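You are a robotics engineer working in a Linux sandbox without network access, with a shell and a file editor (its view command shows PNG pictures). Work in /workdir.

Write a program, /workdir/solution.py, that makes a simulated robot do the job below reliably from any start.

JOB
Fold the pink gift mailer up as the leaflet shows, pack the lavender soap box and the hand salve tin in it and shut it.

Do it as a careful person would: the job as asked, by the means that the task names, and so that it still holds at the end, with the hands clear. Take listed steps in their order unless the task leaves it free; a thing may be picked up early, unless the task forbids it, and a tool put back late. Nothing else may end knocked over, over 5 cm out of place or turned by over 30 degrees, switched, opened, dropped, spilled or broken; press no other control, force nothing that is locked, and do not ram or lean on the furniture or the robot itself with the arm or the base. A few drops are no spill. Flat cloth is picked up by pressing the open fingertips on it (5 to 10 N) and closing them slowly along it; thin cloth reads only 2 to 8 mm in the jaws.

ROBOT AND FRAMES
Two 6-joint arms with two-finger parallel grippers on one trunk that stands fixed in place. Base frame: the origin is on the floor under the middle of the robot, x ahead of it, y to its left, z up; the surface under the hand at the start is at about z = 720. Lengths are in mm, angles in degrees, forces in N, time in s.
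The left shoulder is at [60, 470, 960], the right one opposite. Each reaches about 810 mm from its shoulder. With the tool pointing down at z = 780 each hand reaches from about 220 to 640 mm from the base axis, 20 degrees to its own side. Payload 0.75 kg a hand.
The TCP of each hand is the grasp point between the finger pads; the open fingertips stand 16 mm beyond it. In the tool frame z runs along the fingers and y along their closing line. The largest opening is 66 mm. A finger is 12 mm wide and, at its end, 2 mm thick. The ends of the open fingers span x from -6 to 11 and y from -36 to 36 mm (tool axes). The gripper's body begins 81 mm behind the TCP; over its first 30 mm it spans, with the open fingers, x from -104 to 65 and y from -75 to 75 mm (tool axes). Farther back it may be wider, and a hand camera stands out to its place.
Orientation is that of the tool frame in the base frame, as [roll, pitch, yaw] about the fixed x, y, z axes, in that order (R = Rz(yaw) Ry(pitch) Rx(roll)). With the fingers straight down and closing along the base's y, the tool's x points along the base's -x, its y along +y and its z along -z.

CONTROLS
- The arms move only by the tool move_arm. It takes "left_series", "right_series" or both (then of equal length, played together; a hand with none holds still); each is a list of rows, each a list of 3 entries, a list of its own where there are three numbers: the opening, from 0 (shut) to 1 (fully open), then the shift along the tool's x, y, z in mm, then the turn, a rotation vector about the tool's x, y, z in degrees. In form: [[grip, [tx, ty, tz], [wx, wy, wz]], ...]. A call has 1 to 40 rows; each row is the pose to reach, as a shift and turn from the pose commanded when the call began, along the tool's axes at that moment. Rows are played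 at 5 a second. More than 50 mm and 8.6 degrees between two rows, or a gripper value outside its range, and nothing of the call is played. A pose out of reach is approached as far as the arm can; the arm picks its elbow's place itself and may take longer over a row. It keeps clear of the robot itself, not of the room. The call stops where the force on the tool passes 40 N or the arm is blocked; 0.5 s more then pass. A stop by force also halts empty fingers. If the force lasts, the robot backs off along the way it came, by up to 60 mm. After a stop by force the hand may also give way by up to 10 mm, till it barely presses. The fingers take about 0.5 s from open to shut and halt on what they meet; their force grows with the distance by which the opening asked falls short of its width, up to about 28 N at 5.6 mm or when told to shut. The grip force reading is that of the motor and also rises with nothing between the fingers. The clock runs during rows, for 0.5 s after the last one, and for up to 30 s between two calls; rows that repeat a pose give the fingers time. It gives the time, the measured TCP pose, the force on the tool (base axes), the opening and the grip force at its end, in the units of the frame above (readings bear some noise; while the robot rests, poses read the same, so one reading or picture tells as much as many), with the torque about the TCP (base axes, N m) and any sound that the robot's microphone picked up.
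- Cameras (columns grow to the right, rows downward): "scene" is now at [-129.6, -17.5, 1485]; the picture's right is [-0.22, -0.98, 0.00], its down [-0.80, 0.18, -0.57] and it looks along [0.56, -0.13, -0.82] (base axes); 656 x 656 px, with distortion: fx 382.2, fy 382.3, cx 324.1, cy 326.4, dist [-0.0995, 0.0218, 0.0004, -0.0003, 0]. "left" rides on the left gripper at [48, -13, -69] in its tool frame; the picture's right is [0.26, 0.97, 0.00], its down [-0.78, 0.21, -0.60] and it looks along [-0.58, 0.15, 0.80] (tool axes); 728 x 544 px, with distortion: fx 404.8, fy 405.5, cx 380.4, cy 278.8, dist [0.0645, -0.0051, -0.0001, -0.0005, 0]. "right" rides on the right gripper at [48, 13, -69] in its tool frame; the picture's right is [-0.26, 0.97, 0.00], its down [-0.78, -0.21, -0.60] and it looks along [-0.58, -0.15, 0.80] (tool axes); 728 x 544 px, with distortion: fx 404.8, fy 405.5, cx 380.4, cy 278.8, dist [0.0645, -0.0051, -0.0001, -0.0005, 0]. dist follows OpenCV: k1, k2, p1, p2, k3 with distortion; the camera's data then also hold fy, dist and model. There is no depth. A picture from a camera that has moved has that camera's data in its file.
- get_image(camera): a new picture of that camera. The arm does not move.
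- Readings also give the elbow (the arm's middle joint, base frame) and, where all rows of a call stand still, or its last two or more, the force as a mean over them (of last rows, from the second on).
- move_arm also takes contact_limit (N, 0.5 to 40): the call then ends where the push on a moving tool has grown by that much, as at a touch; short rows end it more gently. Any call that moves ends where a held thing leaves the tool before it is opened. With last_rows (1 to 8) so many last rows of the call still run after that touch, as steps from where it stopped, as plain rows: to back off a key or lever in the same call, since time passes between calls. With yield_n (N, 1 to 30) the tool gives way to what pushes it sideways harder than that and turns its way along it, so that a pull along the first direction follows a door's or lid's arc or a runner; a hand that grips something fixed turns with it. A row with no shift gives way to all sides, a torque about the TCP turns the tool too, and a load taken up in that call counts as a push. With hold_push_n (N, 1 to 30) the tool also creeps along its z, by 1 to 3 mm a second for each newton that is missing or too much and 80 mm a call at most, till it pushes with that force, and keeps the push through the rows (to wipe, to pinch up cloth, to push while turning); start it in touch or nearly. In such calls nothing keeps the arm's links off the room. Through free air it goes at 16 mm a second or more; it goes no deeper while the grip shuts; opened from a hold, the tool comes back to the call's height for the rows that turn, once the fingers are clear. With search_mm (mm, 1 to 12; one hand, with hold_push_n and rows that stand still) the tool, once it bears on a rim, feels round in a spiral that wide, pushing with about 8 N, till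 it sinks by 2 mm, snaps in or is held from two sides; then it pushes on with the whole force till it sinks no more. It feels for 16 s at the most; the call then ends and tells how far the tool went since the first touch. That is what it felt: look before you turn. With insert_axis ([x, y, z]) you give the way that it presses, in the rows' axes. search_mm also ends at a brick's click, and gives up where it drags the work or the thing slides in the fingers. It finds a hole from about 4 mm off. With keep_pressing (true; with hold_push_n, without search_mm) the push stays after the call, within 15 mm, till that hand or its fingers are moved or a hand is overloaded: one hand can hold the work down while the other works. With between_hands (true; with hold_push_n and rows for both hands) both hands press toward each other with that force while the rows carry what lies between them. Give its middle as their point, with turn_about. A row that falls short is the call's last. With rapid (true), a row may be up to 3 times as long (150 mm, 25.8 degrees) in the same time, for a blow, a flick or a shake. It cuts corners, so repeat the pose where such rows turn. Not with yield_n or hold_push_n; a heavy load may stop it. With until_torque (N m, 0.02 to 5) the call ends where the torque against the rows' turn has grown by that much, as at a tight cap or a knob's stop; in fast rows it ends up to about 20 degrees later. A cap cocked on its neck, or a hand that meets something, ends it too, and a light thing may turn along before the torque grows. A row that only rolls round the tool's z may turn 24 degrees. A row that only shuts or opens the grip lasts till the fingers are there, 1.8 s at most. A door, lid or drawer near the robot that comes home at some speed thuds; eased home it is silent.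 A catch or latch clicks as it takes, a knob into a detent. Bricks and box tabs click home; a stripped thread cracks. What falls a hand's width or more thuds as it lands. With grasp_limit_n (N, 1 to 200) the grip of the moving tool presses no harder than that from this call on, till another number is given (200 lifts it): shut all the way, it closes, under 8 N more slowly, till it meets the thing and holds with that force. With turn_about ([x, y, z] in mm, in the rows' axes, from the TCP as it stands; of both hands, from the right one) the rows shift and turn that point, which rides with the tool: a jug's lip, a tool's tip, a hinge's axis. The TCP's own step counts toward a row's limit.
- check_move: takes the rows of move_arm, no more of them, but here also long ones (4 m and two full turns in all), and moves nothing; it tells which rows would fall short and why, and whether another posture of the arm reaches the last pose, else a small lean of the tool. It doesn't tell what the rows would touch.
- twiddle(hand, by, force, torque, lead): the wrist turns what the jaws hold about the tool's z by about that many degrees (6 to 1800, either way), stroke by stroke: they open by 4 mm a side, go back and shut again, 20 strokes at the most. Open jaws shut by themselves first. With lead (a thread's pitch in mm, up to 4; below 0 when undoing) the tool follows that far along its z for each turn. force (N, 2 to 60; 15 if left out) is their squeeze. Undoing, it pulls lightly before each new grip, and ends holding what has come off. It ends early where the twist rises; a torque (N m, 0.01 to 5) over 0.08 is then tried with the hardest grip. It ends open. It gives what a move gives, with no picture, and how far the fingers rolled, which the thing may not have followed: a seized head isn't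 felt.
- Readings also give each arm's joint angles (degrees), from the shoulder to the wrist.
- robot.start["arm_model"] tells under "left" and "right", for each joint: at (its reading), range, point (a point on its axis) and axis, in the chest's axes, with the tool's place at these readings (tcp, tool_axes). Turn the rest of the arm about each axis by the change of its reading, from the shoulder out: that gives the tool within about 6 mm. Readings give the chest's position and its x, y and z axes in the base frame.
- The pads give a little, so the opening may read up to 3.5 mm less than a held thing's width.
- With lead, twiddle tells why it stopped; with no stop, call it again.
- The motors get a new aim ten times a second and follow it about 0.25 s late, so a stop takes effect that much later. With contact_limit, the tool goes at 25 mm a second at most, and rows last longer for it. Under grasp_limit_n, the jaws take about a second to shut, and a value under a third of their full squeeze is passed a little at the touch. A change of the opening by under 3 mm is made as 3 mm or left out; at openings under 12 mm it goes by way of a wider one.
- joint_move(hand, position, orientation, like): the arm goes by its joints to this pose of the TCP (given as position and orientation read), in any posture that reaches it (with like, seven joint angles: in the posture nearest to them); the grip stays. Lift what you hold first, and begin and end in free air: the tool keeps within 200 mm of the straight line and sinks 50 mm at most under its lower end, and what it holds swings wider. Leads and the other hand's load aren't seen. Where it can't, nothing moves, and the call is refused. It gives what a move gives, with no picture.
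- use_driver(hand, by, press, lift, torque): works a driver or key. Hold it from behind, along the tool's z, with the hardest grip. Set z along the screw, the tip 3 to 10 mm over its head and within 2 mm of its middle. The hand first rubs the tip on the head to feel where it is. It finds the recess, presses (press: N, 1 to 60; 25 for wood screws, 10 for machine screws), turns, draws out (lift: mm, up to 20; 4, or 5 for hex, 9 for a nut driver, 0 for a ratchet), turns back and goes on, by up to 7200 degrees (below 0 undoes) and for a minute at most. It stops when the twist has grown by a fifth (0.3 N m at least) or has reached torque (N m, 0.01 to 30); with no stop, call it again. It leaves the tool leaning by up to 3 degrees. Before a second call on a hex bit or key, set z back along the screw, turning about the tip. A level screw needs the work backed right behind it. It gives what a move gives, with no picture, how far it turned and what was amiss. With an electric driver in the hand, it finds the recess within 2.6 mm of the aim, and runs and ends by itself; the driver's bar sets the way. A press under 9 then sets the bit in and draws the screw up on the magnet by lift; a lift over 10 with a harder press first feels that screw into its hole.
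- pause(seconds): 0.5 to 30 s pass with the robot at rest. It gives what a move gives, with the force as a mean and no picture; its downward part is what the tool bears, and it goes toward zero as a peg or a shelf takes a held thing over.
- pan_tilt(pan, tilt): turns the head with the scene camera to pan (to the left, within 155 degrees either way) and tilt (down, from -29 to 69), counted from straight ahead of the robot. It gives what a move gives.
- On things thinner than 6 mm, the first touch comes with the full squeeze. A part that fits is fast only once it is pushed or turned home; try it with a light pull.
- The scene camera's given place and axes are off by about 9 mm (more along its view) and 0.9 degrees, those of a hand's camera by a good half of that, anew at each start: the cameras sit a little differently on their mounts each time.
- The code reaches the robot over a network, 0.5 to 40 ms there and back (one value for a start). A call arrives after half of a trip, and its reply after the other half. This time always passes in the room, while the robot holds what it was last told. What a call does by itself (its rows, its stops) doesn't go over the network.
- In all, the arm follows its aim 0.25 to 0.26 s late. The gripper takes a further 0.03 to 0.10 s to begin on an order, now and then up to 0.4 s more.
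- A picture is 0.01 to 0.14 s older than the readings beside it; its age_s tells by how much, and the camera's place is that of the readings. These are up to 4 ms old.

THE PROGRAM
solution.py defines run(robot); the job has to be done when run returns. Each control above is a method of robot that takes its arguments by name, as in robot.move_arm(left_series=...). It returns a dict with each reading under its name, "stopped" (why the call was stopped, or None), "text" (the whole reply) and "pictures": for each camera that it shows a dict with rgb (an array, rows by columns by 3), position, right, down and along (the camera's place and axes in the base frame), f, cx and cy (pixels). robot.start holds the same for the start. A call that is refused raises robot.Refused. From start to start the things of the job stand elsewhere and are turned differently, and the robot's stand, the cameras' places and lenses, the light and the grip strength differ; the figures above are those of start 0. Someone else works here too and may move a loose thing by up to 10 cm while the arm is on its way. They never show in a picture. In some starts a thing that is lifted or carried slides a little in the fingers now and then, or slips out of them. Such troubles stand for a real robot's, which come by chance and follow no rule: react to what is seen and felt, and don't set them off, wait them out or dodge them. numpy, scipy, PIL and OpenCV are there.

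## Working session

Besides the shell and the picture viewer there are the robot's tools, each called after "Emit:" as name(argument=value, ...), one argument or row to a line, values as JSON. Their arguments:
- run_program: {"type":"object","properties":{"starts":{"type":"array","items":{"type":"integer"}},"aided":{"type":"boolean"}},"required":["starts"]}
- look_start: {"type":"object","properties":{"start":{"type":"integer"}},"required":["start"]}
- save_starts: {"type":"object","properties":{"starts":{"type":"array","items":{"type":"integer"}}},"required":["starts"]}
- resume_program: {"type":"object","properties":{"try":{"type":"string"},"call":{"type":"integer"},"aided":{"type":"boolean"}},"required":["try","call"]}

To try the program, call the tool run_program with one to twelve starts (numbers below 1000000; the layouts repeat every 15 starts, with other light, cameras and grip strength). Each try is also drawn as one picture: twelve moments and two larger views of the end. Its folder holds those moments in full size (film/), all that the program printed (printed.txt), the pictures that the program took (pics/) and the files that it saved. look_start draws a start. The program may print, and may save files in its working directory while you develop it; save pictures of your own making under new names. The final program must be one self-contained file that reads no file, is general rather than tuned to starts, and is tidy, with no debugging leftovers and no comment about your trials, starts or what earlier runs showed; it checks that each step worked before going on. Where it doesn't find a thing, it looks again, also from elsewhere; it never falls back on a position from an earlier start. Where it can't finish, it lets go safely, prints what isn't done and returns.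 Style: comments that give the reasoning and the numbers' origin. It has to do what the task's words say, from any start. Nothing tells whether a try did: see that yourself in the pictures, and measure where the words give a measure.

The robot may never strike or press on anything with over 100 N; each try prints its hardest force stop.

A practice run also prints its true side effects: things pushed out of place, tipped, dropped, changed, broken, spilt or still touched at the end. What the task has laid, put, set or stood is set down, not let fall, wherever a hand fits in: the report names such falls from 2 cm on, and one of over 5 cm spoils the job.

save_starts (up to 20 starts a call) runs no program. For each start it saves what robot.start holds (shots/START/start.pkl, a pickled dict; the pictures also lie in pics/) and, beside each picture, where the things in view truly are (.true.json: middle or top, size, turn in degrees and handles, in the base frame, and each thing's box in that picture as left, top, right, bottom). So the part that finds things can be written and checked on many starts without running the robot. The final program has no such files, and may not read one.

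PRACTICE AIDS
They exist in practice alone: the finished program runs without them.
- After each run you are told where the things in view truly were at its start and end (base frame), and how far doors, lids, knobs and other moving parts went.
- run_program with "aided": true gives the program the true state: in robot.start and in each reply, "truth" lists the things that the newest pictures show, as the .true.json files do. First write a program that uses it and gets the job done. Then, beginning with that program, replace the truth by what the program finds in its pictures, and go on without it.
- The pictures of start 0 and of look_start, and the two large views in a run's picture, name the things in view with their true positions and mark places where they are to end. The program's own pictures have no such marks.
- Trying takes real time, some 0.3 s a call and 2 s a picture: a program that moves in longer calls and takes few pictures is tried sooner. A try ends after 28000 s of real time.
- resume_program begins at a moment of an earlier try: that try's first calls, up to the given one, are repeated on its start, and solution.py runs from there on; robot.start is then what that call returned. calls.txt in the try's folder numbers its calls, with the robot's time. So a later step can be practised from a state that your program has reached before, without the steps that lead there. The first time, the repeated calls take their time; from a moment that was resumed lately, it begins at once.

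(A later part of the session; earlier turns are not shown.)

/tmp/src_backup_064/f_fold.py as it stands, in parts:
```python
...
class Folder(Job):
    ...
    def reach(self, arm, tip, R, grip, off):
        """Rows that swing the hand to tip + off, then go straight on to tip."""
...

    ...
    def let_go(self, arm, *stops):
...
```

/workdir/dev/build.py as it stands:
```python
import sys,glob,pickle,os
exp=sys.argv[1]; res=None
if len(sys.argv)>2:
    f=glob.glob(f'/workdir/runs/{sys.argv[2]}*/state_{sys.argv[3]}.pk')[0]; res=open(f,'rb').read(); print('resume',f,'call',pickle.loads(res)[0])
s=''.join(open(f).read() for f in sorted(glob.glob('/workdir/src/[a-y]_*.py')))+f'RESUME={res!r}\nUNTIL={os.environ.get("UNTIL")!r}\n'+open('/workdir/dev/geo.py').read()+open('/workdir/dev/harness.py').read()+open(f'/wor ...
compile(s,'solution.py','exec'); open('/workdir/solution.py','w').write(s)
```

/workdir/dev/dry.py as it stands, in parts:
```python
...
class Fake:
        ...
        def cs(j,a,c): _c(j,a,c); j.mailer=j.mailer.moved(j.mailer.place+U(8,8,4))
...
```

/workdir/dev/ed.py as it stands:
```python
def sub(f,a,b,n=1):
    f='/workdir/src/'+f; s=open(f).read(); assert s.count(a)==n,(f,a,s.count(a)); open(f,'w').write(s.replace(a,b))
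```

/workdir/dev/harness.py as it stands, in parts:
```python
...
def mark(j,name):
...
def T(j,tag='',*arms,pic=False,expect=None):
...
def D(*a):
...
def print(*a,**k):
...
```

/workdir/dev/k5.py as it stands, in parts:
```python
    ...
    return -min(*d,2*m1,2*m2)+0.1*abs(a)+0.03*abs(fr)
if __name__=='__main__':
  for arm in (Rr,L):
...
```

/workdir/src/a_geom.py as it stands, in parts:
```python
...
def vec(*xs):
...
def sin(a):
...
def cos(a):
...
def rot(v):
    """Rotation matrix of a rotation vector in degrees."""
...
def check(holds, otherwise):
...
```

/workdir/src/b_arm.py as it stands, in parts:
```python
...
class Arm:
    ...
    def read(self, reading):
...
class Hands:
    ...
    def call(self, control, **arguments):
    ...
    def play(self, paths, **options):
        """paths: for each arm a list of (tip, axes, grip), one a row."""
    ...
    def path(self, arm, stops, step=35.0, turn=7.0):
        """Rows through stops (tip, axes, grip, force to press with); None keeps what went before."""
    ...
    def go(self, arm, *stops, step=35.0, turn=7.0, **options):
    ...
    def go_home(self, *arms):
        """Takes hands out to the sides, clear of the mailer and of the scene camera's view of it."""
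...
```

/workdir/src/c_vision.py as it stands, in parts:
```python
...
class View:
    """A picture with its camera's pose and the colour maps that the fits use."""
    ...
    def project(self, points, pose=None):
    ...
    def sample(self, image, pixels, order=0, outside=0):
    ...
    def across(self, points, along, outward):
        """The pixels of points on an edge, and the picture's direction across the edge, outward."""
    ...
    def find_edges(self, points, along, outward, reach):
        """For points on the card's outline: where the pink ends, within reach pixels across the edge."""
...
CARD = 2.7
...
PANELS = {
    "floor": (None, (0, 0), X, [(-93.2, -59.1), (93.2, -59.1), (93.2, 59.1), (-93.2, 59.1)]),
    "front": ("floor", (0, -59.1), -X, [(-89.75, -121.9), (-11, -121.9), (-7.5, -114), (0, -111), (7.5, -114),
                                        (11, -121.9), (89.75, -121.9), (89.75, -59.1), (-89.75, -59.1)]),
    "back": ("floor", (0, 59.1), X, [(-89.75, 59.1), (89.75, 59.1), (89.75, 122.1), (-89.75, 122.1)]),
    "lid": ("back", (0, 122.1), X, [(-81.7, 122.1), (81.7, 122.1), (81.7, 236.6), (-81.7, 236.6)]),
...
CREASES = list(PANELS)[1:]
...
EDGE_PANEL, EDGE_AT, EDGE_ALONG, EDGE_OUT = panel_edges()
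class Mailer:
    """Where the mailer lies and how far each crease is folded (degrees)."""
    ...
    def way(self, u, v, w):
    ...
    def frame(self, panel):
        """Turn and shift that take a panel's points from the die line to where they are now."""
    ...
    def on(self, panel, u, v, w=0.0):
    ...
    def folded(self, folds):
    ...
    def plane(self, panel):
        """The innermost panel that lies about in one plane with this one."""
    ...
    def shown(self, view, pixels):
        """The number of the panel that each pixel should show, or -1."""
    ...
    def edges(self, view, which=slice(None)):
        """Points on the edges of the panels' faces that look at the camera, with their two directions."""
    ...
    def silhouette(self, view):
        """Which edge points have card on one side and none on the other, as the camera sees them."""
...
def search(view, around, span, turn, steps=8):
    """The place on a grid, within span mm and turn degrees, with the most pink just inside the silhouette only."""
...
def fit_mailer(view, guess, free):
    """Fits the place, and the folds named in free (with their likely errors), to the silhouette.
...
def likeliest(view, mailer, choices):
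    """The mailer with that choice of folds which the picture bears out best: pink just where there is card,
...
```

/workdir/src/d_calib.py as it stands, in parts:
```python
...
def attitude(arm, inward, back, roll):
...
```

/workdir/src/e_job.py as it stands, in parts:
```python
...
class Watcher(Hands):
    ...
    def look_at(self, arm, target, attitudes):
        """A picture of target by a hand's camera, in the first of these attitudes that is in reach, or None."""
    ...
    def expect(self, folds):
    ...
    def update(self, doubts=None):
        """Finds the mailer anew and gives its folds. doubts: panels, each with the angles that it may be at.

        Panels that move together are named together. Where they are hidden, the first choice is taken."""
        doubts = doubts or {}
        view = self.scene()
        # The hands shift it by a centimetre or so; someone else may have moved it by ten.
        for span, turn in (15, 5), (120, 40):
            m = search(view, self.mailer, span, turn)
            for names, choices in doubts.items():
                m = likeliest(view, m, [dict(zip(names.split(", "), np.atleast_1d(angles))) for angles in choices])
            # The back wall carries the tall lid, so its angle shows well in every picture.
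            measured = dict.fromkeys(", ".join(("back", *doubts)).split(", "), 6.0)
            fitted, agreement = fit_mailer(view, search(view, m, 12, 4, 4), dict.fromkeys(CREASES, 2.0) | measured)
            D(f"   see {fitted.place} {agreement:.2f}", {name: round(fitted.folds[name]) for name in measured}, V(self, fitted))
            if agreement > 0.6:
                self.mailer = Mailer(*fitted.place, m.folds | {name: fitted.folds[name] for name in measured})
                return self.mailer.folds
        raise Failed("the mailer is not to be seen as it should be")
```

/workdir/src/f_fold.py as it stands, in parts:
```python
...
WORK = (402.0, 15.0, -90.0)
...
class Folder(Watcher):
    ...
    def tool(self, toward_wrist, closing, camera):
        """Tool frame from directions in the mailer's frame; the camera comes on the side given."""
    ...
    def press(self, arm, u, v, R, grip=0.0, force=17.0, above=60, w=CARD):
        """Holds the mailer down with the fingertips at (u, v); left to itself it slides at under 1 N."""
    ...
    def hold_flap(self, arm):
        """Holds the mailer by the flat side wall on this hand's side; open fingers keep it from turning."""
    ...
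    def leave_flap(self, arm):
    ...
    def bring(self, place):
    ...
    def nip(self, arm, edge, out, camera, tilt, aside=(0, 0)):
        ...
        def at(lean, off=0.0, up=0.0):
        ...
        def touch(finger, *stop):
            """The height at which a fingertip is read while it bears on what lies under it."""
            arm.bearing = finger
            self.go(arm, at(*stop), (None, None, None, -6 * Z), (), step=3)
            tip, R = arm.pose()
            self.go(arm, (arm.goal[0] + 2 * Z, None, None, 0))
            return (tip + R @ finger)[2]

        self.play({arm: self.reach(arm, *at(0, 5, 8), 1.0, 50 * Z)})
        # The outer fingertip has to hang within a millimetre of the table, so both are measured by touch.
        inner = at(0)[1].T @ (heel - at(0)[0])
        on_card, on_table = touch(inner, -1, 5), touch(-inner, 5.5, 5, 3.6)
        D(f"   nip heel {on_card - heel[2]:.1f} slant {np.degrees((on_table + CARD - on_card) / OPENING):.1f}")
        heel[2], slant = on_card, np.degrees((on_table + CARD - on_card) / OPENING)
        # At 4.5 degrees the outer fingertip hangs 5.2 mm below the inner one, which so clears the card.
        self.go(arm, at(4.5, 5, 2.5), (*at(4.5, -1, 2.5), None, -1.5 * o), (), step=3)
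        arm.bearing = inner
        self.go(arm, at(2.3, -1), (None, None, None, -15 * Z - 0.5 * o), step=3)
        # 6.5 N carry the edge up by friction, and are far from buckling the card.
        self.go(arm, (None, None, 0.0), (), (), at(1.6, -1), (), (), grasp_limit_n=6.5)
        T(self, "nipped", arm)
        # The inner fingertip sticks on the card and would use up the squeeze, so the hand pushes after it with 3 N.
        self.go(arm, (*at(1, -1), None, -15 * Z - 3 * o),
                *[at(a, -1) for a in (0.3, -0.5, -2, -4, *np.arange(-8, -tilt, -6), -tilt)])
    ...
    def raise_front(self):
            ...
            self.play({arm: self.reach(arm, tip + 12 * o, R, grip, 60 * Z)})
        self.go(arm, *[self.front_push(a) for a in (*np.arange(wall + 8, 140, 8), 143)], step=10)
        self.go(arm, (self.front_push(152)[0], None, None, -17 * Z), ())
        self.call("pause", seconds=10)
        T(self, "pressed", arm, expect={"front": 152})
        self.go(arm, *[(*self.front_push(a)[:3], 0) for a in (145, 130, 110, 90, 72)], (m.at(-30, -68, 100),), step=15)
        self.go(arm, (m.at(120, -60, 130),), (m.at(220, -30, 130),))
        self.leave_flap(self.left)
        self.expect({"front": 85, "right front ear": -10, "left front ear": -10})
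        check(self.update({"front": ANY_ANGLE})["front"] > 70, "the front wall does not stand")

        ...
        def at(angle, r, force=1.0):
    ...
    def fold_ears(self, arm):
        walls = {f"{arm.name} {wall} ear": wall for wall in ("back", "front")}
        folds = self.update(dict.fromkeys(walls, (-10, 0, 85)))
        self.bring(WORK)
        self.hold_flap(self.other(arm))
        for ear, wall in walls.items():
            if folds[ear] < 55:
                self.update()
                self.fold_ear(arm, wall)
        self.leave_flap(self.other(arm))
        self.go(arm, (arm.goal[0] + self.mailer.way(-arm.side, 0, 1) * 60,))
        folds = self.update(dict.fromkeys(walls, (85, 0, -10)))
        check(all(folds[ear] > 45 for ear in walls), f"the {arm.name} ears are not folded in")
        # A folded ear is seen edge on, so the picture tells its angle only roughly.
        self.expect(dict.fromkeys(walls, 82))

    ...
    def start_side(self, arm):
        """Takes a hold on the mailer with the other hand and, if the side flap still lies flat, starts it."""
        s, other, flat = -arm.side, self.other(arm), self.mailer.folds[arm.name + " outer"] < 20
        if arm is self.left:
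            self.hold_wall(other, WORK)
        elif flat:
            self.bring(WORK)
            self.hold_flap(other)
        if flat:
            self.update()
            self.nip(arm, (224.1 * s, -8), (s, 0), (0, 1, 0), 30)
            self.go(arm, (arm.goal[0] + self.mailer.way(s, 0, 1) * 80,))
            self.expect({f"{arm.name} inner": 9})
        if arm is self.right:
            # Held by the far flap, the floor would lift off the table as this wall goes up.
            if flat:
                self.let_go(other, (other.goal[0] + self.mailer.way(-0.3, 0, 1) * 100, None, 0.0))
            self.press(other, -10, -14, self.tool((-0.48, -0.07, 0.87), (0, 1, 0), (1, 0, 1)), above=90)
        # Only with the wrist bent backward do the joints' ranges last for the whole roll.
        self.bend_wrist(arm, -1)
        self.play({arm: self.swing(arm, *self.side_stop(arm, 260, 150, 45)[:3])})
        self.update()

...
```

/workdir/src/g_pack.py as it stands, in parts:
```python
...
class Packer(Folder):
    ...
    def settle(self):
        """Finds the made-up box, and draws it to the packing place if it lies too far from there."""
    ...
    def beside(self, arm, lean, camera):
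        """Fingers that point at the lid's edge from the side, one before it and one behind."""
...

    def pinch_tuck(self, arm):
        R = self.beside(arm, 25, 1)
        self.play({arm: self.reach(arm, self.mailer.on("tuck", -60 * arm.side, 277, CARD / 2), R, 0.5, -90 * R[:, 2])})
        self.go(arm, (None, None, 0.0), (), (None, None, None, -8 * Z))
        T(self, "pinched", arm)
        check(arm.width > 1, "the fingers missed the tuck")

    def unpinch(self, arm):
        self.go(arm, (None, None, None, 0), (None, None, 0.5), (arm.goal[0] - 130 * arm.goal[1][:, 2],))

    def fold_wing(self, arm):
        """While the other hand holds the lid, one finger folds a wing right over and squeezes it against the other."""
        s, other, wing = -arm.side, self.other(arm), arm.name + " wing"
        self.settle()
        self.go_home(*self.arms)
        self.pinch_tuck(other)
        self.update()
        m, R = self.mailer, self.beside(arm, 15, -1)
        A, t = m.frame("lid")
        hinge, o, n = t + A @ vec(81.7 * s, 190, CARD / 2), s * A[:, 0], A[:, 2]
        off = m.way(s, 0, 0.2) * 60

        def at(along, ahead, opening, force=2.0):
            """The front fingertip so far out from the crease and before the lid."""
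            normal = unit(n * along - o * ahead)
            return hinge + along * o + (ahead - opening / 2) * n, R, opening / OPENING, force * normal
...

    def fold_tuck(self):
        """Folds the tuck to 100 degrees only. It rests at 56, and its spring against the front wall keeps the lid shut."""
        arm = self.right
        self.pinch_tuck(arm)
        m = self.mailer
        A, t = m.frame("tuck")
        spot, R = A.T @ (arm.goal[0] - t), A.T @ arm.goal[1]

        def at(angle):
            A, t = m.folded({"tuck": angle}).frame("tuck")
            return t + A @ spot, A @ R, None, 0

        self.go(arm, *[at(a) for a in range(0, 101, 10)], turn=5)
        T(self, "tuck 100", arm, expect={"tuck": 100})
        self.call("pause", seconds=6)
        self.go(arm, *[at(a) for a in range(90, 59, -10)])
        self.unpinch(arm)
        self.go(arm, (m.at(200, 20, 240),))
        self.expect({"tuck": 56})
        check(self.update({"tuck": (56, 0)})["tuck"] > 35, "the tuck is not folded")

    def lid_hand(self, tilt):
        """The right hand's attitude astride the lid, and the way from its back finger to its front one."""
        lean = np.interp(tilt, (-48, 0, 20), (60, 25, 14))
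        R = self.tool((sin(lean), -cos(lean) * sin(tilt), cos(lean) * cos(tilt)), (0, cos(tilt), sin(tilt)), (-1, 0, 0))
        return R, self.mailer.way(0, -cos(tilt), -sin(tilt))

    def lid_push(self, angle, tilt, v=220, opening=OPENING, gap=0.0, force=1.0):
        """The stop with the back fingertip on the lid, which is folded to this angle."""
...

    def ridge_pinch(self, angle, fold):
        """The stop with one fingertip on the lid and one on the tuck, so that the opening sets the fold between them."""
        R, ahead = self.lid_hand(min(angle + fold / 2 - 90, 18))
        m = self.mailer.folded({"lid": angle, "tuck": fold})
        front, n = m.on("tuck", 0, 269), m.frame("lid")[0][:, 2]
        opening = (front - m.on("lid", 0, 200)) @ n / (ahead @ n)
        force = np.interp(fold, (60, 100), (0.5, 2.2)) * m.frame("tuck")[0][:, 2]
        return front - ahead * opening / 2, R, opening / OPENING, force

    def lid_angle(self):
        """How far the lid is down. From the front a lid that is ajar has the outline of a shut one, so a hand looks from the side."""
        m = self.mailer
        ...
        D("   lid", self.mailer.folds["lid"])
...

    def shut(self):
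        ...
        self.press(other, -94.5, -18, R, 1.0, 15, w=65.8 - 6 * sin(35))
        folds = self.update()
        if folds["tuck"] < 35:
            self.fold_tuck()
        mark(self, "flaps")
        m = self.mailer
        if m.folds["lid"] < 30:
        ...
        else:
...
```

```bash
cd /workdir && cat > dev/w1.py <<'EOF'
import sys,pickle; sys.path.insert(0,'dev')
exec(''.join(open(f).read() for f in sorted(__import__('glob').glob('src/[a-y]_*.py'))))
def load(f):
    d=pickle.load(open(f,'rb')); v=View(d['pic'],d['pose'],thin=3 if d['cam']=='scene' else 11); return d,v,Mailer(*d['mailer'])
def panel(v,m,k=3,box=None):
    which=m.silhouette(v); seen,found,edge,n=v.find_edges(*m.edges(v,which),2); at=v.project(m.edges(v,which)[0]); miss=((at-edge)*n).sum(1)
    lo=np.maximum(at.min(0)-15,0).astype(int); hi=(at.max(0)+15).astype(int)
    im=cv2.resize(v.rgb[lo[1]:hi[1],lo[0]:hi[0],::-1],None,fx=k,fy=k,interpolation=cv2.INTER_CUBIC).copy()
    for p,s,f,e in zip(at,seen,found,miss):
        cv2.circle(im,tuple(((p-lo+.5)*k).astype(int)),1,(255,0,0) if not s else (0,0,255) if not f else (0,255,255) if abs(e)>.8 else (0,200,0),-1)
    return im
def side(*ims):
    h=max(i.shape[0] for i in ims); return np.hstack([np.pad(i,((0,h-i.shape[0]),(0,4),(0,0))) for i in ims])
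if __name__=='__main__':
    ims=[]
    for f in sys.argv[1:]:
        d,v,m=load(f); m,a=fit_mailer(v,search(v,m,12,4,4),dict.fromkeys(CREASES,2.0)|{'back':6.0}); print(f,a); ims.append(panel(v,m,4))
    cv2.imwrite('/tmp/w.png',side(*ims))
EOF
python3 dev/w1.py runs/095_start7/p329_scene.pkl runs/095_start2/p145_scene.pkl
```

```text
runs/095_start7/p329_scene.pkl 0.5846560846560847
runs/095_start2/p145_scene.pkl 0.8977272727272727
```

View /tmp/w.png

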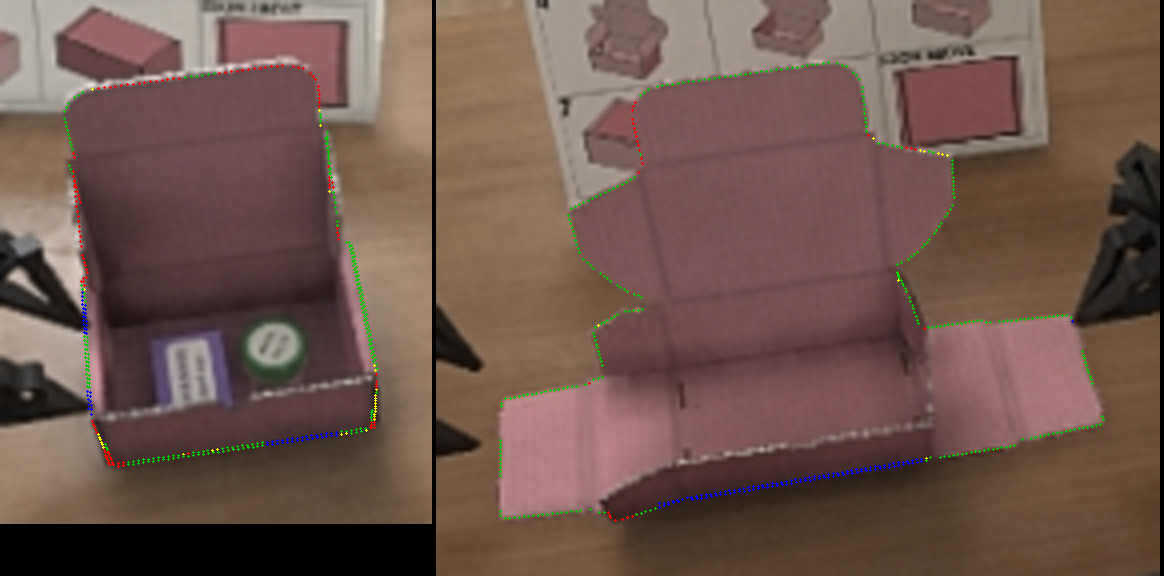

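```bash
cd /workdir && cat > dev/w2.py <<'EOF'
from w1 import *
import glob
def terms(view,mailer,choices):
    mailers, doubted = [mailer.folded(folds) for folds in choices], list(choices[0])[-1]
    own, (_, crease, axis, _) = list(PANELS).index(doubted), PANELS[doubted]
    cut = (EDGE_PANEL == own) & (np.abs(np.cross(EDGE_AT - vec(*crease, 0), axis)[:, 2]) > 8)
    corners = np.concatenate([view.project(m.edges(view)[0]) for m in mailers])
    low, high = np.clip([corners.min(0) - 5, corners.max(0) + 5], 0, view.pink.shape[::-1]).astype(int)
    pixels = np.mgrid[low[0]:high[0], low[1]:high[1]].reshape(2, -1).T
    pixels = pixels[(view.hidden[pixels[:, 1], pixels[:, 0]] == 0) & (pixels.sum(1) % 2 == 0)]
    brightness = np.log(view.light)
    contrast = cv2.morphologyEx(brightness, cv2.MORPH_GRADIENT, np.ones((3, 3)))
    pink, light = view.pink[pixels[:, 1], pixels[:, 0]] > 0, brightness[pixels[:, 1], pixels[:, 0]]
    out=[]
    for mailer in mailers:
        panel = mailer.shown(view, pixels)
        planes = np.array([mailer.plane(name) for name in PANELS])[panel]
        shades = [light[pink & (panel >= 0) & (planes == name)] for name in PANELS]
        uneven = sum(np.minimum(3 * np.abs(a - np.median(a)), 0.7).sum() for a in shades if len(a))
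        at, n = view.across(*mailer.edges(view, cut))
        in_view = (mailer.shown(view, at - 0.3 * n) == own) & (view.sample(view.hidden, at, outside=1) == 0)
        plain = np.clip(1 - view.sample(contrast, at[in_view], 1) / 0.08, -1, 1).sum()
        out.append([(pink != (panel >= 0)).sum(),uneven,3*plain,in_view.sum()])
    out=np.array(out); out[:,:2]-=out[:,:2].min(0); return out.round().astype(int)
for f in ['runs/095_start2/p145_scene.pkl','runs/095_start2/p155_scene.pkl','runs/095_start4/p145_scene.pkl','runs/095_start5/p145_scene.pkl']:
    if not glob.glob(f): continue
    d,v,m=load(f); m=search(v,m,15,5); print(f,{k:round(a) for k,a in m.folds.items() if abs(a)>1})
    print(terms(v,m,[{'left front ear':a} for a in (-10,0,85)]).tolist())
d,v,m=load('runs/095_start2/p145_scene.pkl'); p=v.project(m.on('left front ear',-120,-90)).astype(int); s=np.s_[p[1]-25:p[1]+25,p[0]-30:p[0]+70]
cv2.imwrite('/tmp/w.png',cv2.resize(np.hstack([v.rgb[s][...,::-1],np.dstack([v.hidden[s]*255,v.pink[s]*255,v.pink[s]*0]).astype(np.uint8)]),None,fx=5,fy=5,interpolation=0)); print(v.rgb[p[1],p[0]],np.percentile(v.rgb[...,0],99))
EOF
cd /workdir && PYTHONPATH=dev python3 dev/w2.py
```

```text
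Traceback (most recent call last):
  File "/workdir/dev/w2.py", line 1, in <module>
    from w1 import *
  File "/workdir/dev/w1.py", line 2, in <module>
    exec(''.join(open(f).read() for f in sorted(__import__('glob').glob('src/[a-y]_*.py'))))
    ~~~~^^^^^^^^^^^^^^^^^^^^^^^^^^^^^^^^^^^^^^^^^^^^^^^^^^^^^^^^^^^^^^^^^^^^^^^^^^^^^^^^^^^^
  File "<string>", line 5, in <module>
ModuleNotFoundError: No module named 'cv2'
```

View /tmp/w.png

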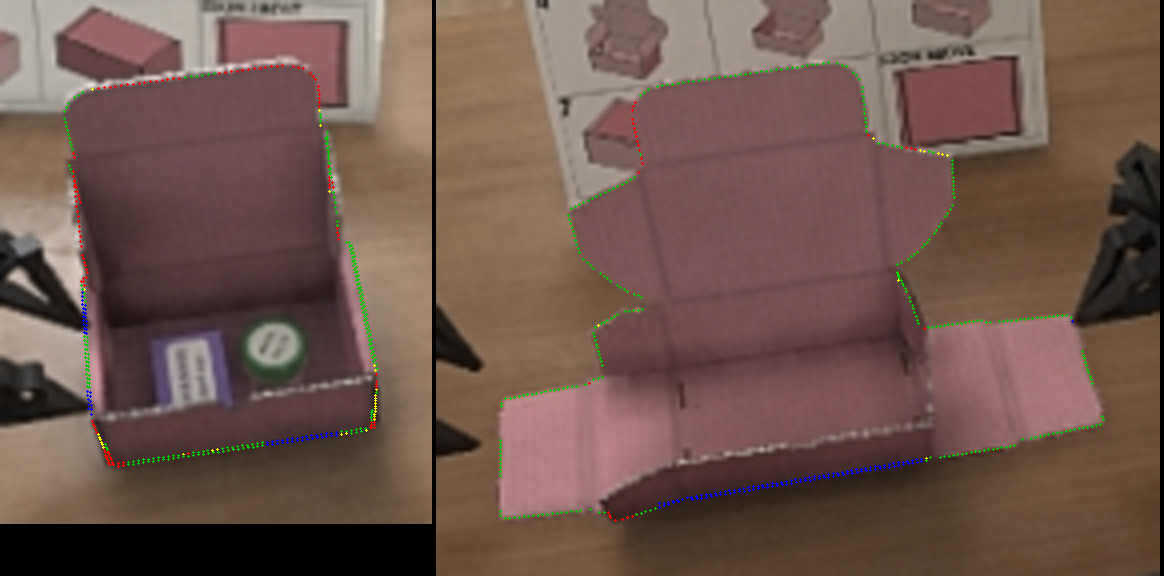

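```bash
cd /workdir && python3 dev/w2.py
```

```text
runs/095_start2/p145_scene.pkl {'front': 89, 'back': 75, 'right back ear': 82, 'right front ear': 82, 'left back ear': -10, 'left front ear': -10}
[[0, 10, -15, 32], [9, 14, -3, 35], [9, 0, -39, 25]]
runs/095_start2/p155_scene.pkl {'front': 89, 'back': 75, 'right back ear': 82, 'right front ear': 82, 'left back ear': 82, 'left front ear': 85}
[[0, 4, -14, 34], [11, 23, 1, 36], [11, 0, -50, 25]]
[75 46 45] 189.0
```

View /tmp/w.png

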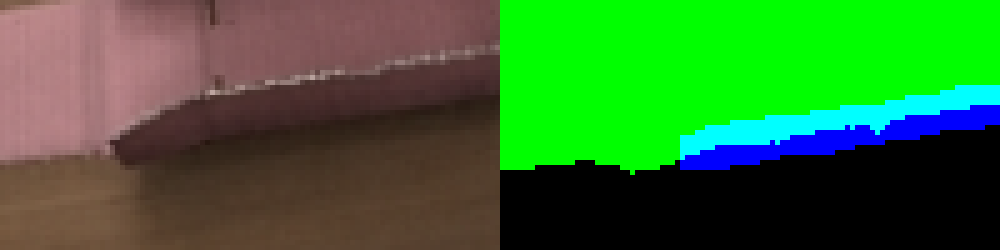

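```bash
cd /workdir && cat > dev/w3.py <<'EOF'
from w1 import *
import glob,re,collections
res=collections.defaultdict(list)
for run in sorted(glob.glob('runs/09[25]_start*')):
    log=open(run+'/log.txt').read(); mk={k:int(n) for k,n in re.findall(r'MARK (\w+) call (\d+)',log)[::-1]}
    if 'lears' not in mk: continue
    fs={int(f[-13:-10]):f for f in glob.glob(run+'/p*_scene.pkl')}
    for n,state in (mk['front'],(0,0)),(mk['rears'],(1,0)),(mk['lears'],(1,1)):
        d,v,m=load(fs[n]); m=search(v,m,15,5)
        for side,st in zip(('right','left'),state):
            for wall in 'back','front':
                ear=f'{side} {wall} ear'; true=st and not('095_start2' in run and ear=='left front ear')
                a=likeliest(v,m,[{ear:x} for x in (85,0,-10)]).folds[ear]>45
                b=likeliest(v,m,[{wall:w,ear:x} for x in (85,-8) for w in ((76,82,88) if wall=='front' else (m.folds['back'],))]).folds[ear]>45
                res[ear,bool(true)].append((a==true,b==true))
for k,r in res.items(): print(k,len(r),np.sum(r,0))
EOF
python3 dev/w3.py
```

```text
('right back ear', False) 10 [10 10]
('right front ear', False) 10 [10 10]
('left back ear', False) 20 [20 20]
('left front ear', False) 21 [19 21]
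('right back ear', True) 20 [20 20]
('right front ear', True) 20 [18 20]
('left back ear', True) 10 [10 10]
('left front ear', True) 9 [9 9]
```

```bash
cd /workdir && python3 - <<'EOF'
import sys; sys.path.insert(0,'dev')
from ed import sub
sub('e_job.py','''        for span, turn in (15, 5), (120, 40):''','''        # A right fit has 0.6 to 1 of the outline agree, the least against the leaflet's pink; a wrong one under 0.4.
        for span, turn, enough in (15, 5, 0.6), (120, 40, 0.45):''')
sub('e_job.py','if agreement > 0.6:','if agreement > enough:')
sub('f_fold.py','''        folds = self.update(dict.fromkeys(walls, (-10, 0, 85)))
        self.bring(WORK)
        self.hold_flap(self.other(arm))
        for ear, wall in walls.items():
            if folds[ear] < 55:''','''        folds = self.update()
        self.bring(WORK)
        self.hold_flap(self.other(arm))
        for ear, wall in walls.items():
            if folds[ear] < 55:''')
sub('f_fold.py','''        folds = self.update(dict.fromkeys(walls, (85, 0, -10)))
''','''        # A front ear is so small in the picture that its wall's angle has to be found along with it.
        folds = self.update({f"{arm.name} back ear": (85, -8),
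                             f"front, {arm.name} front ear": [(wall, ear) for ear in (85, -8) for wall in (82, 76, 88)]})
''')
sub('f_fold.py','''touch(-inner, 5.5, 5, 3.6)''','''touch(-inner, 5.5, 11, 3.6)''')
sub('f_fold.py','''self.go(arm, at(4.5, 5, 2.5), (*at''','''self.go(arm, at(4.5, 11, 2.5), (*at''')
sub('f_fold.py','''        # The outer fingertip has to hang within a millimetre of the table, so both are measured by touch.
''','''        # The outer fingertip has to hang within a millimetre of the table, so both are measured by touch;
        # 11 mm out, it is clear of the tabs on a side flap's edge.
''')
sub('f_fold.py','(224.1 * s, -8)','(224.1 * s, -6)')
s=open('src/g_pack.py').read()
a=s.index('    def pinch_tuck'); b=s.index('    def unpinch')
s=s[:a]+'''    def pinch_tuck(self, arm):
        m = self.mailer
        R = rot((m.folds["lid"] + m.folds["tuck"]) * m.R @ X) @ self.beside(arm, 25, 1)
        self.play({arm: self.reach(arm, m.on("tuck", -60 * arm.side, 277, CARD / 2), R, 0.6, -90 * R[:, 2])})
        self.go(arm, (None, None, 0.0), (), ())
        T(self, "pinched", arm)
        check(arm.width > 1, "the fingers missed the tuck")

'''+s[b:]
s=s.replace('''        self.pinch_tuck(other)
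''','''        self.pinch_tuck(other)
        self.go(other, (None, None, None, -8 * Z))
''')
a=s.index('    def fold_tuck'); b=s.index('    def lid_hand')
s=s[:a]+'''    def bend_by_tuck(self, panel, to, rest):
        """Takes the tuck between the fingers, bends its own crease or the lid's to an angle and eases it to its rest."""
        arm, m = self.right, self.mailer
        self.pinch_tuck(arm)
        A, t = m.frame("tuck")
        spot, R = A.T @ (arm.goal[0] - t), A.T @ arm.goal[1]

        def at(angle):
            A, t = m.folded({panel: angle}).frame("tuck")
            return t + A @ spot, A @ R

        self.go(arm, *map(at, np.linspace(m.folds[panel], to, 11)), turn=5)
        T(self, "bent", arm, expect={panel: to})
        self.call("pause", seconds=6)
        self.go(arm, *map(at, np.linspace(to, rest, 5)))
        self.unpinch(arm)
        self.go(arm, (m.at(200, 20, 240),))
        self.expect({panel: rest})

'''+s[b:]
s=s.replace('''    def ridge_pinch(self, angle, fold):''','''    def ridge_pinch(self, angle, fold, down=0.0):''')
s=s.replace('''* m.frame("tuck")[0][:, 2]
''','''* m.frame("tuck")[0][:, 2] - down * Z
''')
a=s.index('    def lid_angle')
s=s[:a]+'''    def find_lid(self):
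        """How far the lid is down. From the front, ajar looks like shut, so a hand's camera looks from the side."""
        self.update()
        m = self.mailer
        view = self.look_at(self.right, m.at(40, 0, 70), [attitude(self.right, 35, 0, roll) for roll in (90, 60)])
        check(view is not None, "the lid cannot be looked at")
        # A lid whose tuck has missed the box springs back to under 65 degrees.
        self.mailer = likeliest(view, m, [{"tuck": 56 if angle < 65 else 90, "lid": angle}
                                          for angle in (0, 15, 30, 40, 45, 50, 55, 60, 70, 80, 90)])
        D("   lid", self.mailer.folds["lid"])
        return self.mailer.folds["lid"]

    def tuck_in(self):
        """Brings the lid down to 78 degrees, with the tuck inside the front wall."""
        arm = self.right
        if self.mailer.folds["lid"] > 30:
            # The fingers can fold the tuck only while the lid springs against them, so it is bent open again.
            self.bend_by_tuck("lid", -15, 20)
        if self.mailer.folds["tuck"] < 35:
            # Folded to 100 degrees only, the tuck rests at 56; its spring against the front wall keeps the lid shut.
            self.bend_by_tuck("tuck", 100, 58)
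            check(self.update({"tuck": (56, 0)})["tuck"] > 35, "the tuck is not folded")
        mark(self, "flaps")
        self.play({arm: self.reach(arm, *self.lid_push(0, -48, gap=8)[:3], self.mailer.way(0.3, 0.5, 0.8) * 70)})
        self.expect({"lid": 48})
        self.go(arm, *[self.lid_push(a, a - 50) for a in (0, 10, 20, 30, 40, 48)], step=6)
        T(self, "lid 48", arm, self.left, expect={"lid": 48})
        # The tuck's edge clears the front wall only if it is folded past 110 degrees while the lid passes 60.
        self.go(arm, *[self.ridge_pinch(48, a) for a in (60, 70, 80, 90, 97, 104, 111, 118)], step=5)
        T(self, "tuck 118", arm, expect={"lid": 48, "tuck": 118})
        # The ridge between lid and tuck wedges the fingers upward with about 3 N.
        self.go(arm, *[self.ridge_pinch(*k) for k in ((54, 118, 1), (60, 118, 2), (65, 116, 3), (70, 112, 3))], step=5)
        T(self, "in", arm, expect={"lid": 70, "tuck": 112})
        # The fingers open bit by bit, or the lid would rise and let the tuck out again.
        self.go(arm, self.lid_push(73, 14, 195, 52, force=2.5), self.lid_push(78, 12, 195, 57, force=2), step=6)
        T(self, "78", arm, expect={"lid": 78, "tuck": 95})

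    def shut(self):
        arm, other = self.right, self.left
        # A lid that has been moved before is in the way of a hold on the wall, and may have come to rest anywhere.
        if self.mailer.folds["lid"]:
            self.find_lid()
            self.go_home(arm)
        else:
            self.settle()
        # The left hand's open fingers hold the box down by the outer edge of its left wall, clear of the lid.
        R = self.tool((-sin(35), 0, cos(35)), (0, 1, 0), (1, 0, 1))
        self.press(other, -94.5, -18, R, 1.0, 15, w=65.8 - 6 * sin(35))
        if self.update()["lid"] < 65:
            self.tuck_in()
        else:
            self.play({arm: self.reach(arm, *self.lid_push(70, 10, 195)[:3], 50 * Z)})
        self.go(arm, *[self.lid_push(a, 10, 195) for a in (83, 88)], step=6)
        self.go(arm, self.lid_push(90, 10, 195, force=4), ())
        T(self, "press", arm, expect={"lid": 90, "tuck": 90})
        # Time lets the lid's crease creep, so that it springs back the less.
        self.call("pause", seconds=10)
        self.let_go(arm, (arm.goal[0] + 60 * Z,), (arm.goal[0] + self.mailer.way(1, 0, 0.5) * 170,))
        self.leave_flap(other)
        self.go_home(other)
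        self.expect({"lid": 90, "tuck": 90})
        check(self.find_lid() > 85, "the lid does not stay shut")


'''
open('src/g_pack.py','w').write(s)
EOF
sed -n 1,60p dev/dry.py
```

```text
"""Kinematic dry run of solution.py (resume builds only): checks reach and row limits."""
import runpy,pickle,os,sys,numpy as np
from scipy.spatial.transform import Rotation
g=runpy.run_path('/workdir/solution.py'); os.makedirs('/tmp/dry',exist_ok=True); os.chdir('/tmp/dry')
G=g['run'].__globals__; G['DRY']=True
for k in ('BAND','BAND_LOADED','SAG','GIVE'): G[k]=G[k]*0
g=G
st=pickle.load(open('/workdir/shots/12/start.pkl','rb'))
class Fake:
    class Refused(Exception): pass
    def __init__(s):
        n,_,arms=pickle.loads(g['RESUME']); s.arms={}; s.t=0; s.hold=0
        for d in arms:
            a=g['Arm'].__new__(g['Arm']); a.bearing=np.zeros(3); a.__dict__.update(d); s.arms[a.name]=a
        s.start=s.reply()
    def reply(s):
        r=dict(stopped=None,text='time',pictures=st['pictures'],time=s.t,truth=[])
        for n,a in s.arms.items():
            p,R=a.nominal(a.q); r[n+'_position']=p; r[n+'_orientation']=Rotation.from_matrix(R).as_euler('xyz',degrees=True)
            r[n+'_joint angles']=np.insert(a.q,2,0); r[n+'_gripper_width']=round(max(66*a.grip,s.hold),1); r[n+'_wrist_force']=[0,0,0]; r[n+'_finger_force']=0; r[n+'_wrist_torque']=[0,0,0]
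        return r
    def move_arm(s,**kw):
        s.hold={8:50,200:0}.get(kw.get('grasp_limit_n'),s.hold)
        for n,a in s.arms.items():
            if n+'_series' not in kw: continue
            p0,R0=a.command; last=(p0,R0); worst=tight=None
            where=lambda:[f'{x.name}:{x.lineno}' for x in __import__('traceback').extract_stack() if 'solution' in x.filename and x.name not in('send','play','go','call','both','run','attempt')]
            for grip,t,w in kw[n+'_series']:
                p,R=p0+R0@np.array(t),R0@g['rot'](w)
                assert g['rows_for'](last,(p,R),50,8.6)==1,'row too long'
                q=a.solve(p,R,a.q); last=(p,R)
                if np.abs(q-a.q).max()>25: print('  DRY big joint step',n,(q-a.q).round(),q.round(),where())
                a.way=np.clip(a.way+(q-a.q)/.125,-1,1); a.q=q+g['SAG']*a.torques(q,np.zeros(3))[0]; a.grip=grip
                tip,A=a.pose()
                if not g['clear_of_deck'](tip,A): print('  DRY deck',n,tip.round(),where())
                low=(tip+(g['BODY']-g['TIP'])@A.T)[:,2].min()
                B=tip+(g['BODY']-g['TIP'])@A.T; B=B[(B[:,1]<-262)&(B[:,0]>265)&(B[:,0]<475)]
                if len(B) and B[:,2].min()<752 and (worst is None or B[:,2].min()<worst[2]): worst=B[B[:,2].argmin()].round()
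                mg=np.minimum(q-g['LOW'],g['HIGH']-q)
                if mg.min()<1 and (tight is None or mg.min()<tight[0]): tight=mg.min().round(1),q.round()
                if low<724: print('  DRY body low',n,low.round(),tip.round(),where())
            where=lambda:[f'{x.name}:{x.lineno}' for x in __import__('traceback').extract_stack() if 'solution' in x.filename and x.name not in('send','play','go','call','both','run','ask','attempt')]
            if worst is not None: print('  DRY tray',n,worst,where())
            if tight is not None: print('  DRY tight',n,*tight,where())
            a.command=last; k=len(kw[n+'_series'])
        s.t+=.5+.2*k
        return s.reply()
    def get_image(s,camera): return s.reply()
    def pause(s,seconds): return s.reply()
    def pan_tilt(s,**kw): return s.reply()
    def joint_move(s,hand,position,orientation,like=None):
        a=s.arms[hand]; a.command=(np.array(position),Rotation.from_euler('xyz',orientation,degrees=True).as_matrix()); a.q=a.solve(*a.command,a.q if like is None else np.delete(like,2)); return s.reply()
if '-q' in sys.argv: g['run'].__globals__['T']=lambda *a,**k:None
f=Fake()
P=G['Packer']; G['check']=lambda *a:None; P.update=lambda j,*a:j.mailer.folds; P.scene=lambda j:None; P.look=lambda j,a:j
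gifts={'purple':(G['vec'](*eval(os.environ.get('SOAP','311,-372')),723),float(os.environ.get('YAW',-88))),'green':(G['vec'](*eval(os.environ.get('TIN','404,-375')),723),0)}
G['find_gift']=lambda v,g:gifts[g.colour]; G['likeliest']=lambda v,m,c:m.folded(c[-1]); _put=P.put_in
def put(j,g,h): j.right.width=50; _put(j,g,h); gifts[g.colour]=(j.mailer.at(g.slot,-5,3),0)
P.put_in=put; _b=G['begin']
def b(r):
```

```bash
cd /workdir && python3 - <<'EOF'
import sys; sys.path.insert(0,'dev')
from ed import sub
sub('g_pack.py','''        self.update()
        m = self.mailer
        view = self.look_at''','''        folds = self.mailer.folds
        self.update({"tuck, lid": [(folds["tuck"], folds["lid"]), (56, 25), (56, 0)]})
        m = self.mailer
        view = self.look_at''')
s=open('dev/dry.py').read(); print(s[s.index('def b(r)'):])
EOF
python3 dev/build.py e40 095_start6 fail1
```

```text
def b(r):
    j=_b(r); j.done=getattr(j,'done',1); j.clicks=0
    if 'AT' in os.environ: j.mailer=j.mailer.moved(eval(os.environ['AT']))
    return j
G['begin']=b; _sw=P.by_joints
def sw(j,arm,*a,**k):
    rows=_sw(j,arm,*a,**k); o=j.other(arm); bad=set()
    for tip,R,grip,_ in rows: bad|=set(G['clash'](j.mailer,tip,R,66*grip,8,(*o.pose(),o.width)))
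    if bad: print('  DRY swing',arm.name,sorted(bad)[:6],[f'{x.name}:{x.lineno}' for x in __import__('traceback').extract_stack() if 'solution' in x.filename and x.name not in('reach','swing','attempt','run')])
    return rows
P.by_joints=sw
if 'MC' in os.environ:
    import io,contextlib,collections,traceback
    fails={}; G['mark']=lambda *a:None; P.by_joints=_sw; G['T']=lambda *a,**k:None
    n0=int(os.environ['MC'])
    for seed in range(n0,n0+int(os.environ.get('N',20))):
        rng=np.random.default_rng(seed); f=Fake(); j=b(f); U=lambda *s:rng.uniform(-1,1,len(s))*s
        gifts.update(purple=(G['vec'](*(U(25,38)+(323,-382)),723),rng.uniform(*eval(os.environ.get('YAWS','-105,-40')))),green=(G['vec'](*(U(22,48)+(412,-355)),723),0))
        for a in j.arms: a.errors=rng.normal(size=17)*G['ERROR_SIZES']*np.r_[1,1,1,1,1,2,np.ones(11)]; a.goal=a.pose(); f.arms[a.name].errors=a.errors
        j.mailer=j.mailer.moved(U(28,38,38)+(327,-15,-91)); _d=P.drag
        def drag(j,place): _d(j,place); j.mailer=j.mailer.moved(place+U(5.6,5.6,3.4))
        P.drag=drag; _h=P.hold_wall
        def hw(j,a,p): _h(j,a,p); j.mailer=j.mailer.moved(j.mailer.place+U(8,8,4))
        P.hold_wall=hw; _c=P.close_side
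        def cs(j,a,c): _c(j,a,c); j.mailer=j.mailer.moved(j.mailer.place+U(8,8,4))
        P.close_side=cs; out=io.StringIO()
        for name,step,*args in G['steps_of'](j)[1:]:
            try:
                with contextlib.redirect_stdout(out): step(*args)
            except G['Failed'] as e:
                tb=e.__traceback__; w=[f'{x.name}:{x.lineno}' for x in traceback.extract_tb(tb)][1:-1]
                while tb.tb_next: tb=tb.tb_next
                l=tb.tb_frame.f_locals; a=l.get('arm',l.get('self')); q=a.solve(l['tip']-l['R']@G['TIP'],l['R'],l.get('near',1)) if 'R' in l else None
                print(seed,name,e,w,j.mailer.place,q,a.errors[:6]); break
        for l in out.getvalue().split('\n'):
            if 'DRY' in l: fails.setdefault(' '.join(l.split()[1:3])+' '+l[l.index("['"):],[]).append(' '.join(l[:l.index("['")].split()[3:]))
        P.drag=_d; P.hold_wall=_h; P.close_side=_c
    for k,v in sorted(fails.items()): print(len(v),k.replace("'",''),min(v))
    sys.exit()
try: g['run'](f)
except G['Failed'] as e:
    import traceback; print('FAILED',e,[(x.name,x.lineno) for x in traceback.extract_tb(e.__traceback__)][1:-2]); tb=e.__traceback__
    while tb.tb_next: tb=tb.tb_next
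    l=tb.tb_frame.f_locals
    if 'near' in l and 'tip' in l: a=l.get('arm',l['self']); print('near',l['near'],'solve',a.solve(l['tip']-l['R']@G['TIP'],l['R'],l['near'] if l['near'] is not None else 1))
    sys.exit()
if 1: print('dry ok, time',round(f.t))

resume /workdir/runs/095_start6/state_fail1.pk call 358
```

Emit:
resume_program(
  try="runs/095_start6",
  call=358,
  aided=true,
)

```text
start 6: the program ran to its end; ended at 965 s after 80 calls; force stops 0; side effects: gift mailer left side is still touched; gift mailer left roll is still touched; picture: runs/096_start6/film.png
truly, at the start (base frame, mm): pink gift mailer middle [354.0, 16.0, 721.0], turned -121.0 degrees; lavender soap box middle [346.0, -347.0, 733.0], turned -63.0 degrees; pink gift mailer inside top [358.0, 14.0, 723.0], turned -121.0 degrees; hand salve tin middle [431.0, -310.0, 732.0], turned -67.0 degrees; pink gift mailer back wall middle [432.0, -31.0, 721.0], turned to -0.0 degrees (shut 90.0, open 0.0); pink gift mailer front wall middle [277.0, 62.0, 721.0], turned to 0.0 degrees (shut 90.0, open 0.0); pink gift mailer right outer wall middle [290.0, -91.0, 721.0], turned to -0.0 degrees (shut 90.0, open 0.0); pink gift mailer left outer wall middle [419.0, 123.0, 721.0], turned to -0.0 degrees (shut 90.0, open 0.0); bamboo gift tray middle [387.0, -329.0, 725.0], turned -67.0 degrees; pink gift mailer right back ear middle [371.0, -130.0, 721.0], turned to 0.0 degrees (shut 90.0, open 0.0); pink gift mailer right front ear middle [218.0, -38.0, 721.0], turned to -0.0 degrees (shut 90.0, open 0.0); pink gift mailer left back ear middle [491.0, 69.0, 721.0], turned to 0.0 degrees (shut 90.0, open 0.0); pink gift mailer left front ear middle [338.0, 161.0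, 721.0], turned to -0.0 degrees (shut 90.0, open 0.0); pink gift mailer right wall top middle [272.0, -121.0, 721.0], turned to 0.0 degrees (shut 90.0, open 0.0); pink gift mailer left wall top middle [437.0, 153.0, 721.0], turned to 0.0 degrees (shut 90.0, open 0.0); pink gift mailer lid middle [508.0, -77.0, 721.0], turned to -0.0 degrees (shut 90.0, open 0.0)
truly, at the end (base frame, mm): pink gift mailer middle [392.0, -21.0, 721.0], turned -90.0 degrees; lavender soap box middle [404.0, 12.0, 732.0], turned -1.0 degrees; pink gift mailer inside top [396.0, -21.0, 723.0], turned -90.0 degrees; pink gift mailer left wall top middle [391.0, 69.0, 785.0], turned to 83.5 degrees (shut 90.0, open 0.0); pink gift mailer left lid wing middle [389.0, 60.0, 799.0], turned to 90.5 degrees (shut 90.0, open 0.0); pink gift mailer left outer wall middle [391.0, 72.0, 753.0], turned to 89.6 degrees (shut 90.0, open 0.0); pink gift mailer left front ear middle [359.0, 69.0, 751.0], turned to 89.5 degrees (shut 90.0, open 0.0); pink gift mailer left inner wall middle [391.0, 65.0, 754.0], turned to 95.8 degrees (shut 90.0, open 0.0); pink gift mailer left back ear middle [424.0, 69.0, 751.0], turned to 89.5 degrees (shut 90.0, open 0.0); pink gift mailer lid middle [403.0, -21.0, 818.0], turned to 53.6 degrees (shut 90.0, open 0.0); pink gift mailer front wall middle [333.0, -22.0, 753.0], turned to 90.6 degrees (shut 90.0, open 0.0); pink gift mailer tuck flap middle [330.0, -22.0, 841.0], turned to 56.2 degrees (shut 90.0, open 0.0); pink gift mailer back wall middle [450.0, -21.0, 753.0], turned to 90.8 degrees (shut 90.0, open 0.0); pink gift mailer right lid wing middle [389.0, -103.0, 799.0], turned to 90.7 degrees (shut 90.0, open 0.0); pink gift mailer right wall top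 middle [392.0, -112.0, 785.0], turned to 84.2 degrees (shut 90.0, open 0.0); pink gift mailer right outer wall middle [392.0, -115.0, 753.0], turned to 89.6 degrees (shut 90.0, open 0.0)
truly, parts that move: pink gift mailer back wall turns from 90 (shut) to 0 (open) degrees: -0 at the start, -0 to 141.9 on the way, 90.8 at the end; pink gift mailer front wall turns from 90 (shut) to 0 (open) degrees: 0 at the start, 0 to 151.1 on the way, 90.6 at the end; pink gift mailer right outer wall turns from 90 (shut) to 0 (open) degrees: -0 at the start, -0 to 90.7 on the way, 89.6 at the end; pink gift mailer left outer wall turns from 90 (shut) to 0 (open) degrees: -0 at the start, -6.9 to 90.4 on the way, 89.6 at the end; pink gift mailer right back ear turns from 90 (shut) to 0 (open) degrees: 0 at the start, -45.9 to 156.6 on the way, 89.5 at the end; pink gift mailer right front ear turns from 90 (shut) to 0 (open) degrees: -0 at the start, -38.4 to 162.9 on the way, 89.5 at the end; pink gift mailer left back ear turns from 90 (shut) to 0 (open) degrees: 0 at the start, -12.2 to 159.2 on the way, 89.5 at the end; pink gift mailer left front ear turns from 90 (shut) to 0 (open) degrees: -0 at the start, -38.4 to 162 on the way, 89.5 at the end
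RETRY 375 a move was stopped: out of reach
RETRY 396 a move was stopped: out of reach
RETRY 417 a move was stopped: out of reach
RETRY 438 a move was stopped: out of reach
STOP a move was stopped: out of reach
```

```bash
cd /workdir && cat runs/096_start6/log.txt | cut -c1-200
```

```text
   see [393.9 -14.5 -89.4] 0.90 {'back': 90, 'tuck': 60, 'lid': 61} err [ 0.5  1.  -0. ]
   lid 55
   press left h -4.3 slant -0.1 F [-4.   5.  17.4]
   see [394.2 -15.2 -89.6] 0.89 {'back': 90} err [ 0.4  0.3 -0.2]
   MSG 373 right hand out of reach, approached as far as the arm can: row 26 (row 26: the arm would meet the robot's body; short by 5.0 mm and 4.0 degrees)
RETRY 375 a move was stopped: out of reach [('shut', 1656), ('tuck_in', 1624), ('bend_by_tuck', 1568), ('pinch_tuck', 1524), ('play', 306), ('send', 299)]
[375] failed: F=91 B=91 lid=54 tuck=56 rfe=90 rbe=90 lfe=90 lbe=90 rO=90 rT=84 rI=95 lO=90 lT=84 lI=96 rW=91 lW=90 | off [ 0.9 -0.4] 0.1
MARK fail1 call 375 t 841.6
   see [394.  -15.6 -89.3] 0.90 {'back': 90, 'tuck': 56, 'lid': 56} err [0.4 0.5 0.1]
   lid 55
   see [394.1 -16.  -89.3] 0.91 {'back': 90} err [0.3 0.1 0.2]
   MSG 394 right hand out of reach, approached as far as the arm can: row 30 (row 30: the arm would meet the robot's body; short by 8.0 mm and 4.0 degrees)
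RETRY 396 a move was stopped: out of reach [('shut', 1656), ('tuck_in', 1624), ('bend_by_tuck', 1568), ('pinch_tuck', 1524), ('play', 306), ('send', 299)]
[396] failed: | off [ 0.1 -0.3] -0.2
MARK fail2 call 396 t 881.9
   see [394.1 -15.8 -89.3] 0.91 {'back': 90, 'tuck': 56, 'lid': 56} err [0.4 0.3 0.1]
   lid 55
   press left h -3.4 slant -0.2 F [-1.7  1.6 18.2]
   see [394.  -16.  -89.3] 0.90 {'back': 90} err [0.2 0.1 0.2]
   MSG 415 right hand out of reach, approached as far as the arm can: row 30 (row 30: the arm would meet the robot's body; short by 8.0 mm and 5.0 degrees)
RETRY 417 a move was stopped: out of reach [('shut', 1656), ('tuck_in', 1624), ('bend_by_tuck', 1568), ('pinch_tuck', 1524), ('play', 306), ('send', 299)]
[417] failed: | off [ 0.5 -0.2] -0.0
MARK fail3 call 417 t 923.6
   see [394.  -16.4 -89.2] 0.92 {'back': 90, 'tuck': 56, 'lid': 56} err [0.3 0.1 0.2]
   lid 55
   see [394.2 -16.1 -89.2] 0.91 {'back': 90} err [0.4 0.4 0.2]
   MSG 436 right hand out of reach, approached as far as the arm can: row 30 (row 30: the arm would meet the robot's body; short by 9.0 mm and 5.0 degrees)
RETRY 438 a move was stopped: out of reach [('shut', 1656), ('tuck_in', 1624), ('bend_by_tuck', 1568), ('pinch_tuck', 1524), ('play', 306), ('send', 299)]
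[438] failed: | off [ 0.3 -0.4] -0.2
MARK fail4 call 438 t 964.7
STOP a move was stopped: out of reach
```

```bash
cd /workdir && python3 - <<'EOF'
import sys; sys.path.insert(0,'dev')
from ed import sub
sub('g_pack.py','''        m = self.mailer
        R = rot((m.folds["lid"] + m.folds["tuck"]) * m.R @ X) @ self.beside(arm, 25, 1)
''','''        m = self.mailer
        # Where the tuck points at the robot, the hand must not lean the same way, or it would meet the deck.
        ahead = m.folds["lid"] + m.folds["tuck"]
        R = rot(ahead * m.R @ X) @ self.beside(arm, 25 - 0.3 * ahead, 1)
''')
s=open('dev/dry.py').read()
s=s.replace("def cs(j,a,c): _c(j,a,c)","def cs(j,a): _c(j,a)"); open('dev/dry.py','w').write(s)
EOF
python3 dev/build.py e40 095_start6 fail1; sed "s/m.folded(c\[-1\])/m.folded(c[6] if not hasattr(G['JOB'][0],'z') and not setattr(G['JOB'][0],'z',1) else c[-1])/" dev/dry.py > /tmp/dry2.py; python3 /tmp/dry2.py | cut -c1-200
```

```text
resume /workdir/runs/095_start6/state_fail1.pk call 358
   lid 55
[370] pinched: | r q [ 32 44 118 109 80 -92] f+/tuck:-1 f-/tuck:-1
[371] bent: | r q [ 24 46 93 104 83 0] f+/tuck:-1 f-/tuck:-1
MARK flaps call 375 t 40.2
[377] lid 48: | r q [ 51 29 90 24 44 125] f+/lid:1 | l q [ 39 32 106 62 31 84] f+/left outer:1 f-/left outer:1 f+/left top:1 f-/left top:1
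[378] tuck 118: | r q [ 57 31 89 -11 38 151] f+/lid:0 f-/tuck:0
[379] in: | r q [ 59 35 92 -15 32 156] f+/lid:0 f-/tuck:0
[380] 78: | r q [ 57 34 93 -2 32 145] f+/lid:0
[382] press: | r q [ 57 35 95 3 29 141] f+/lid:1
   lid 90
[387] DONE shutting the lid:
MARK shut call 387 t 75.30000000000001
dry ok, time 80
```

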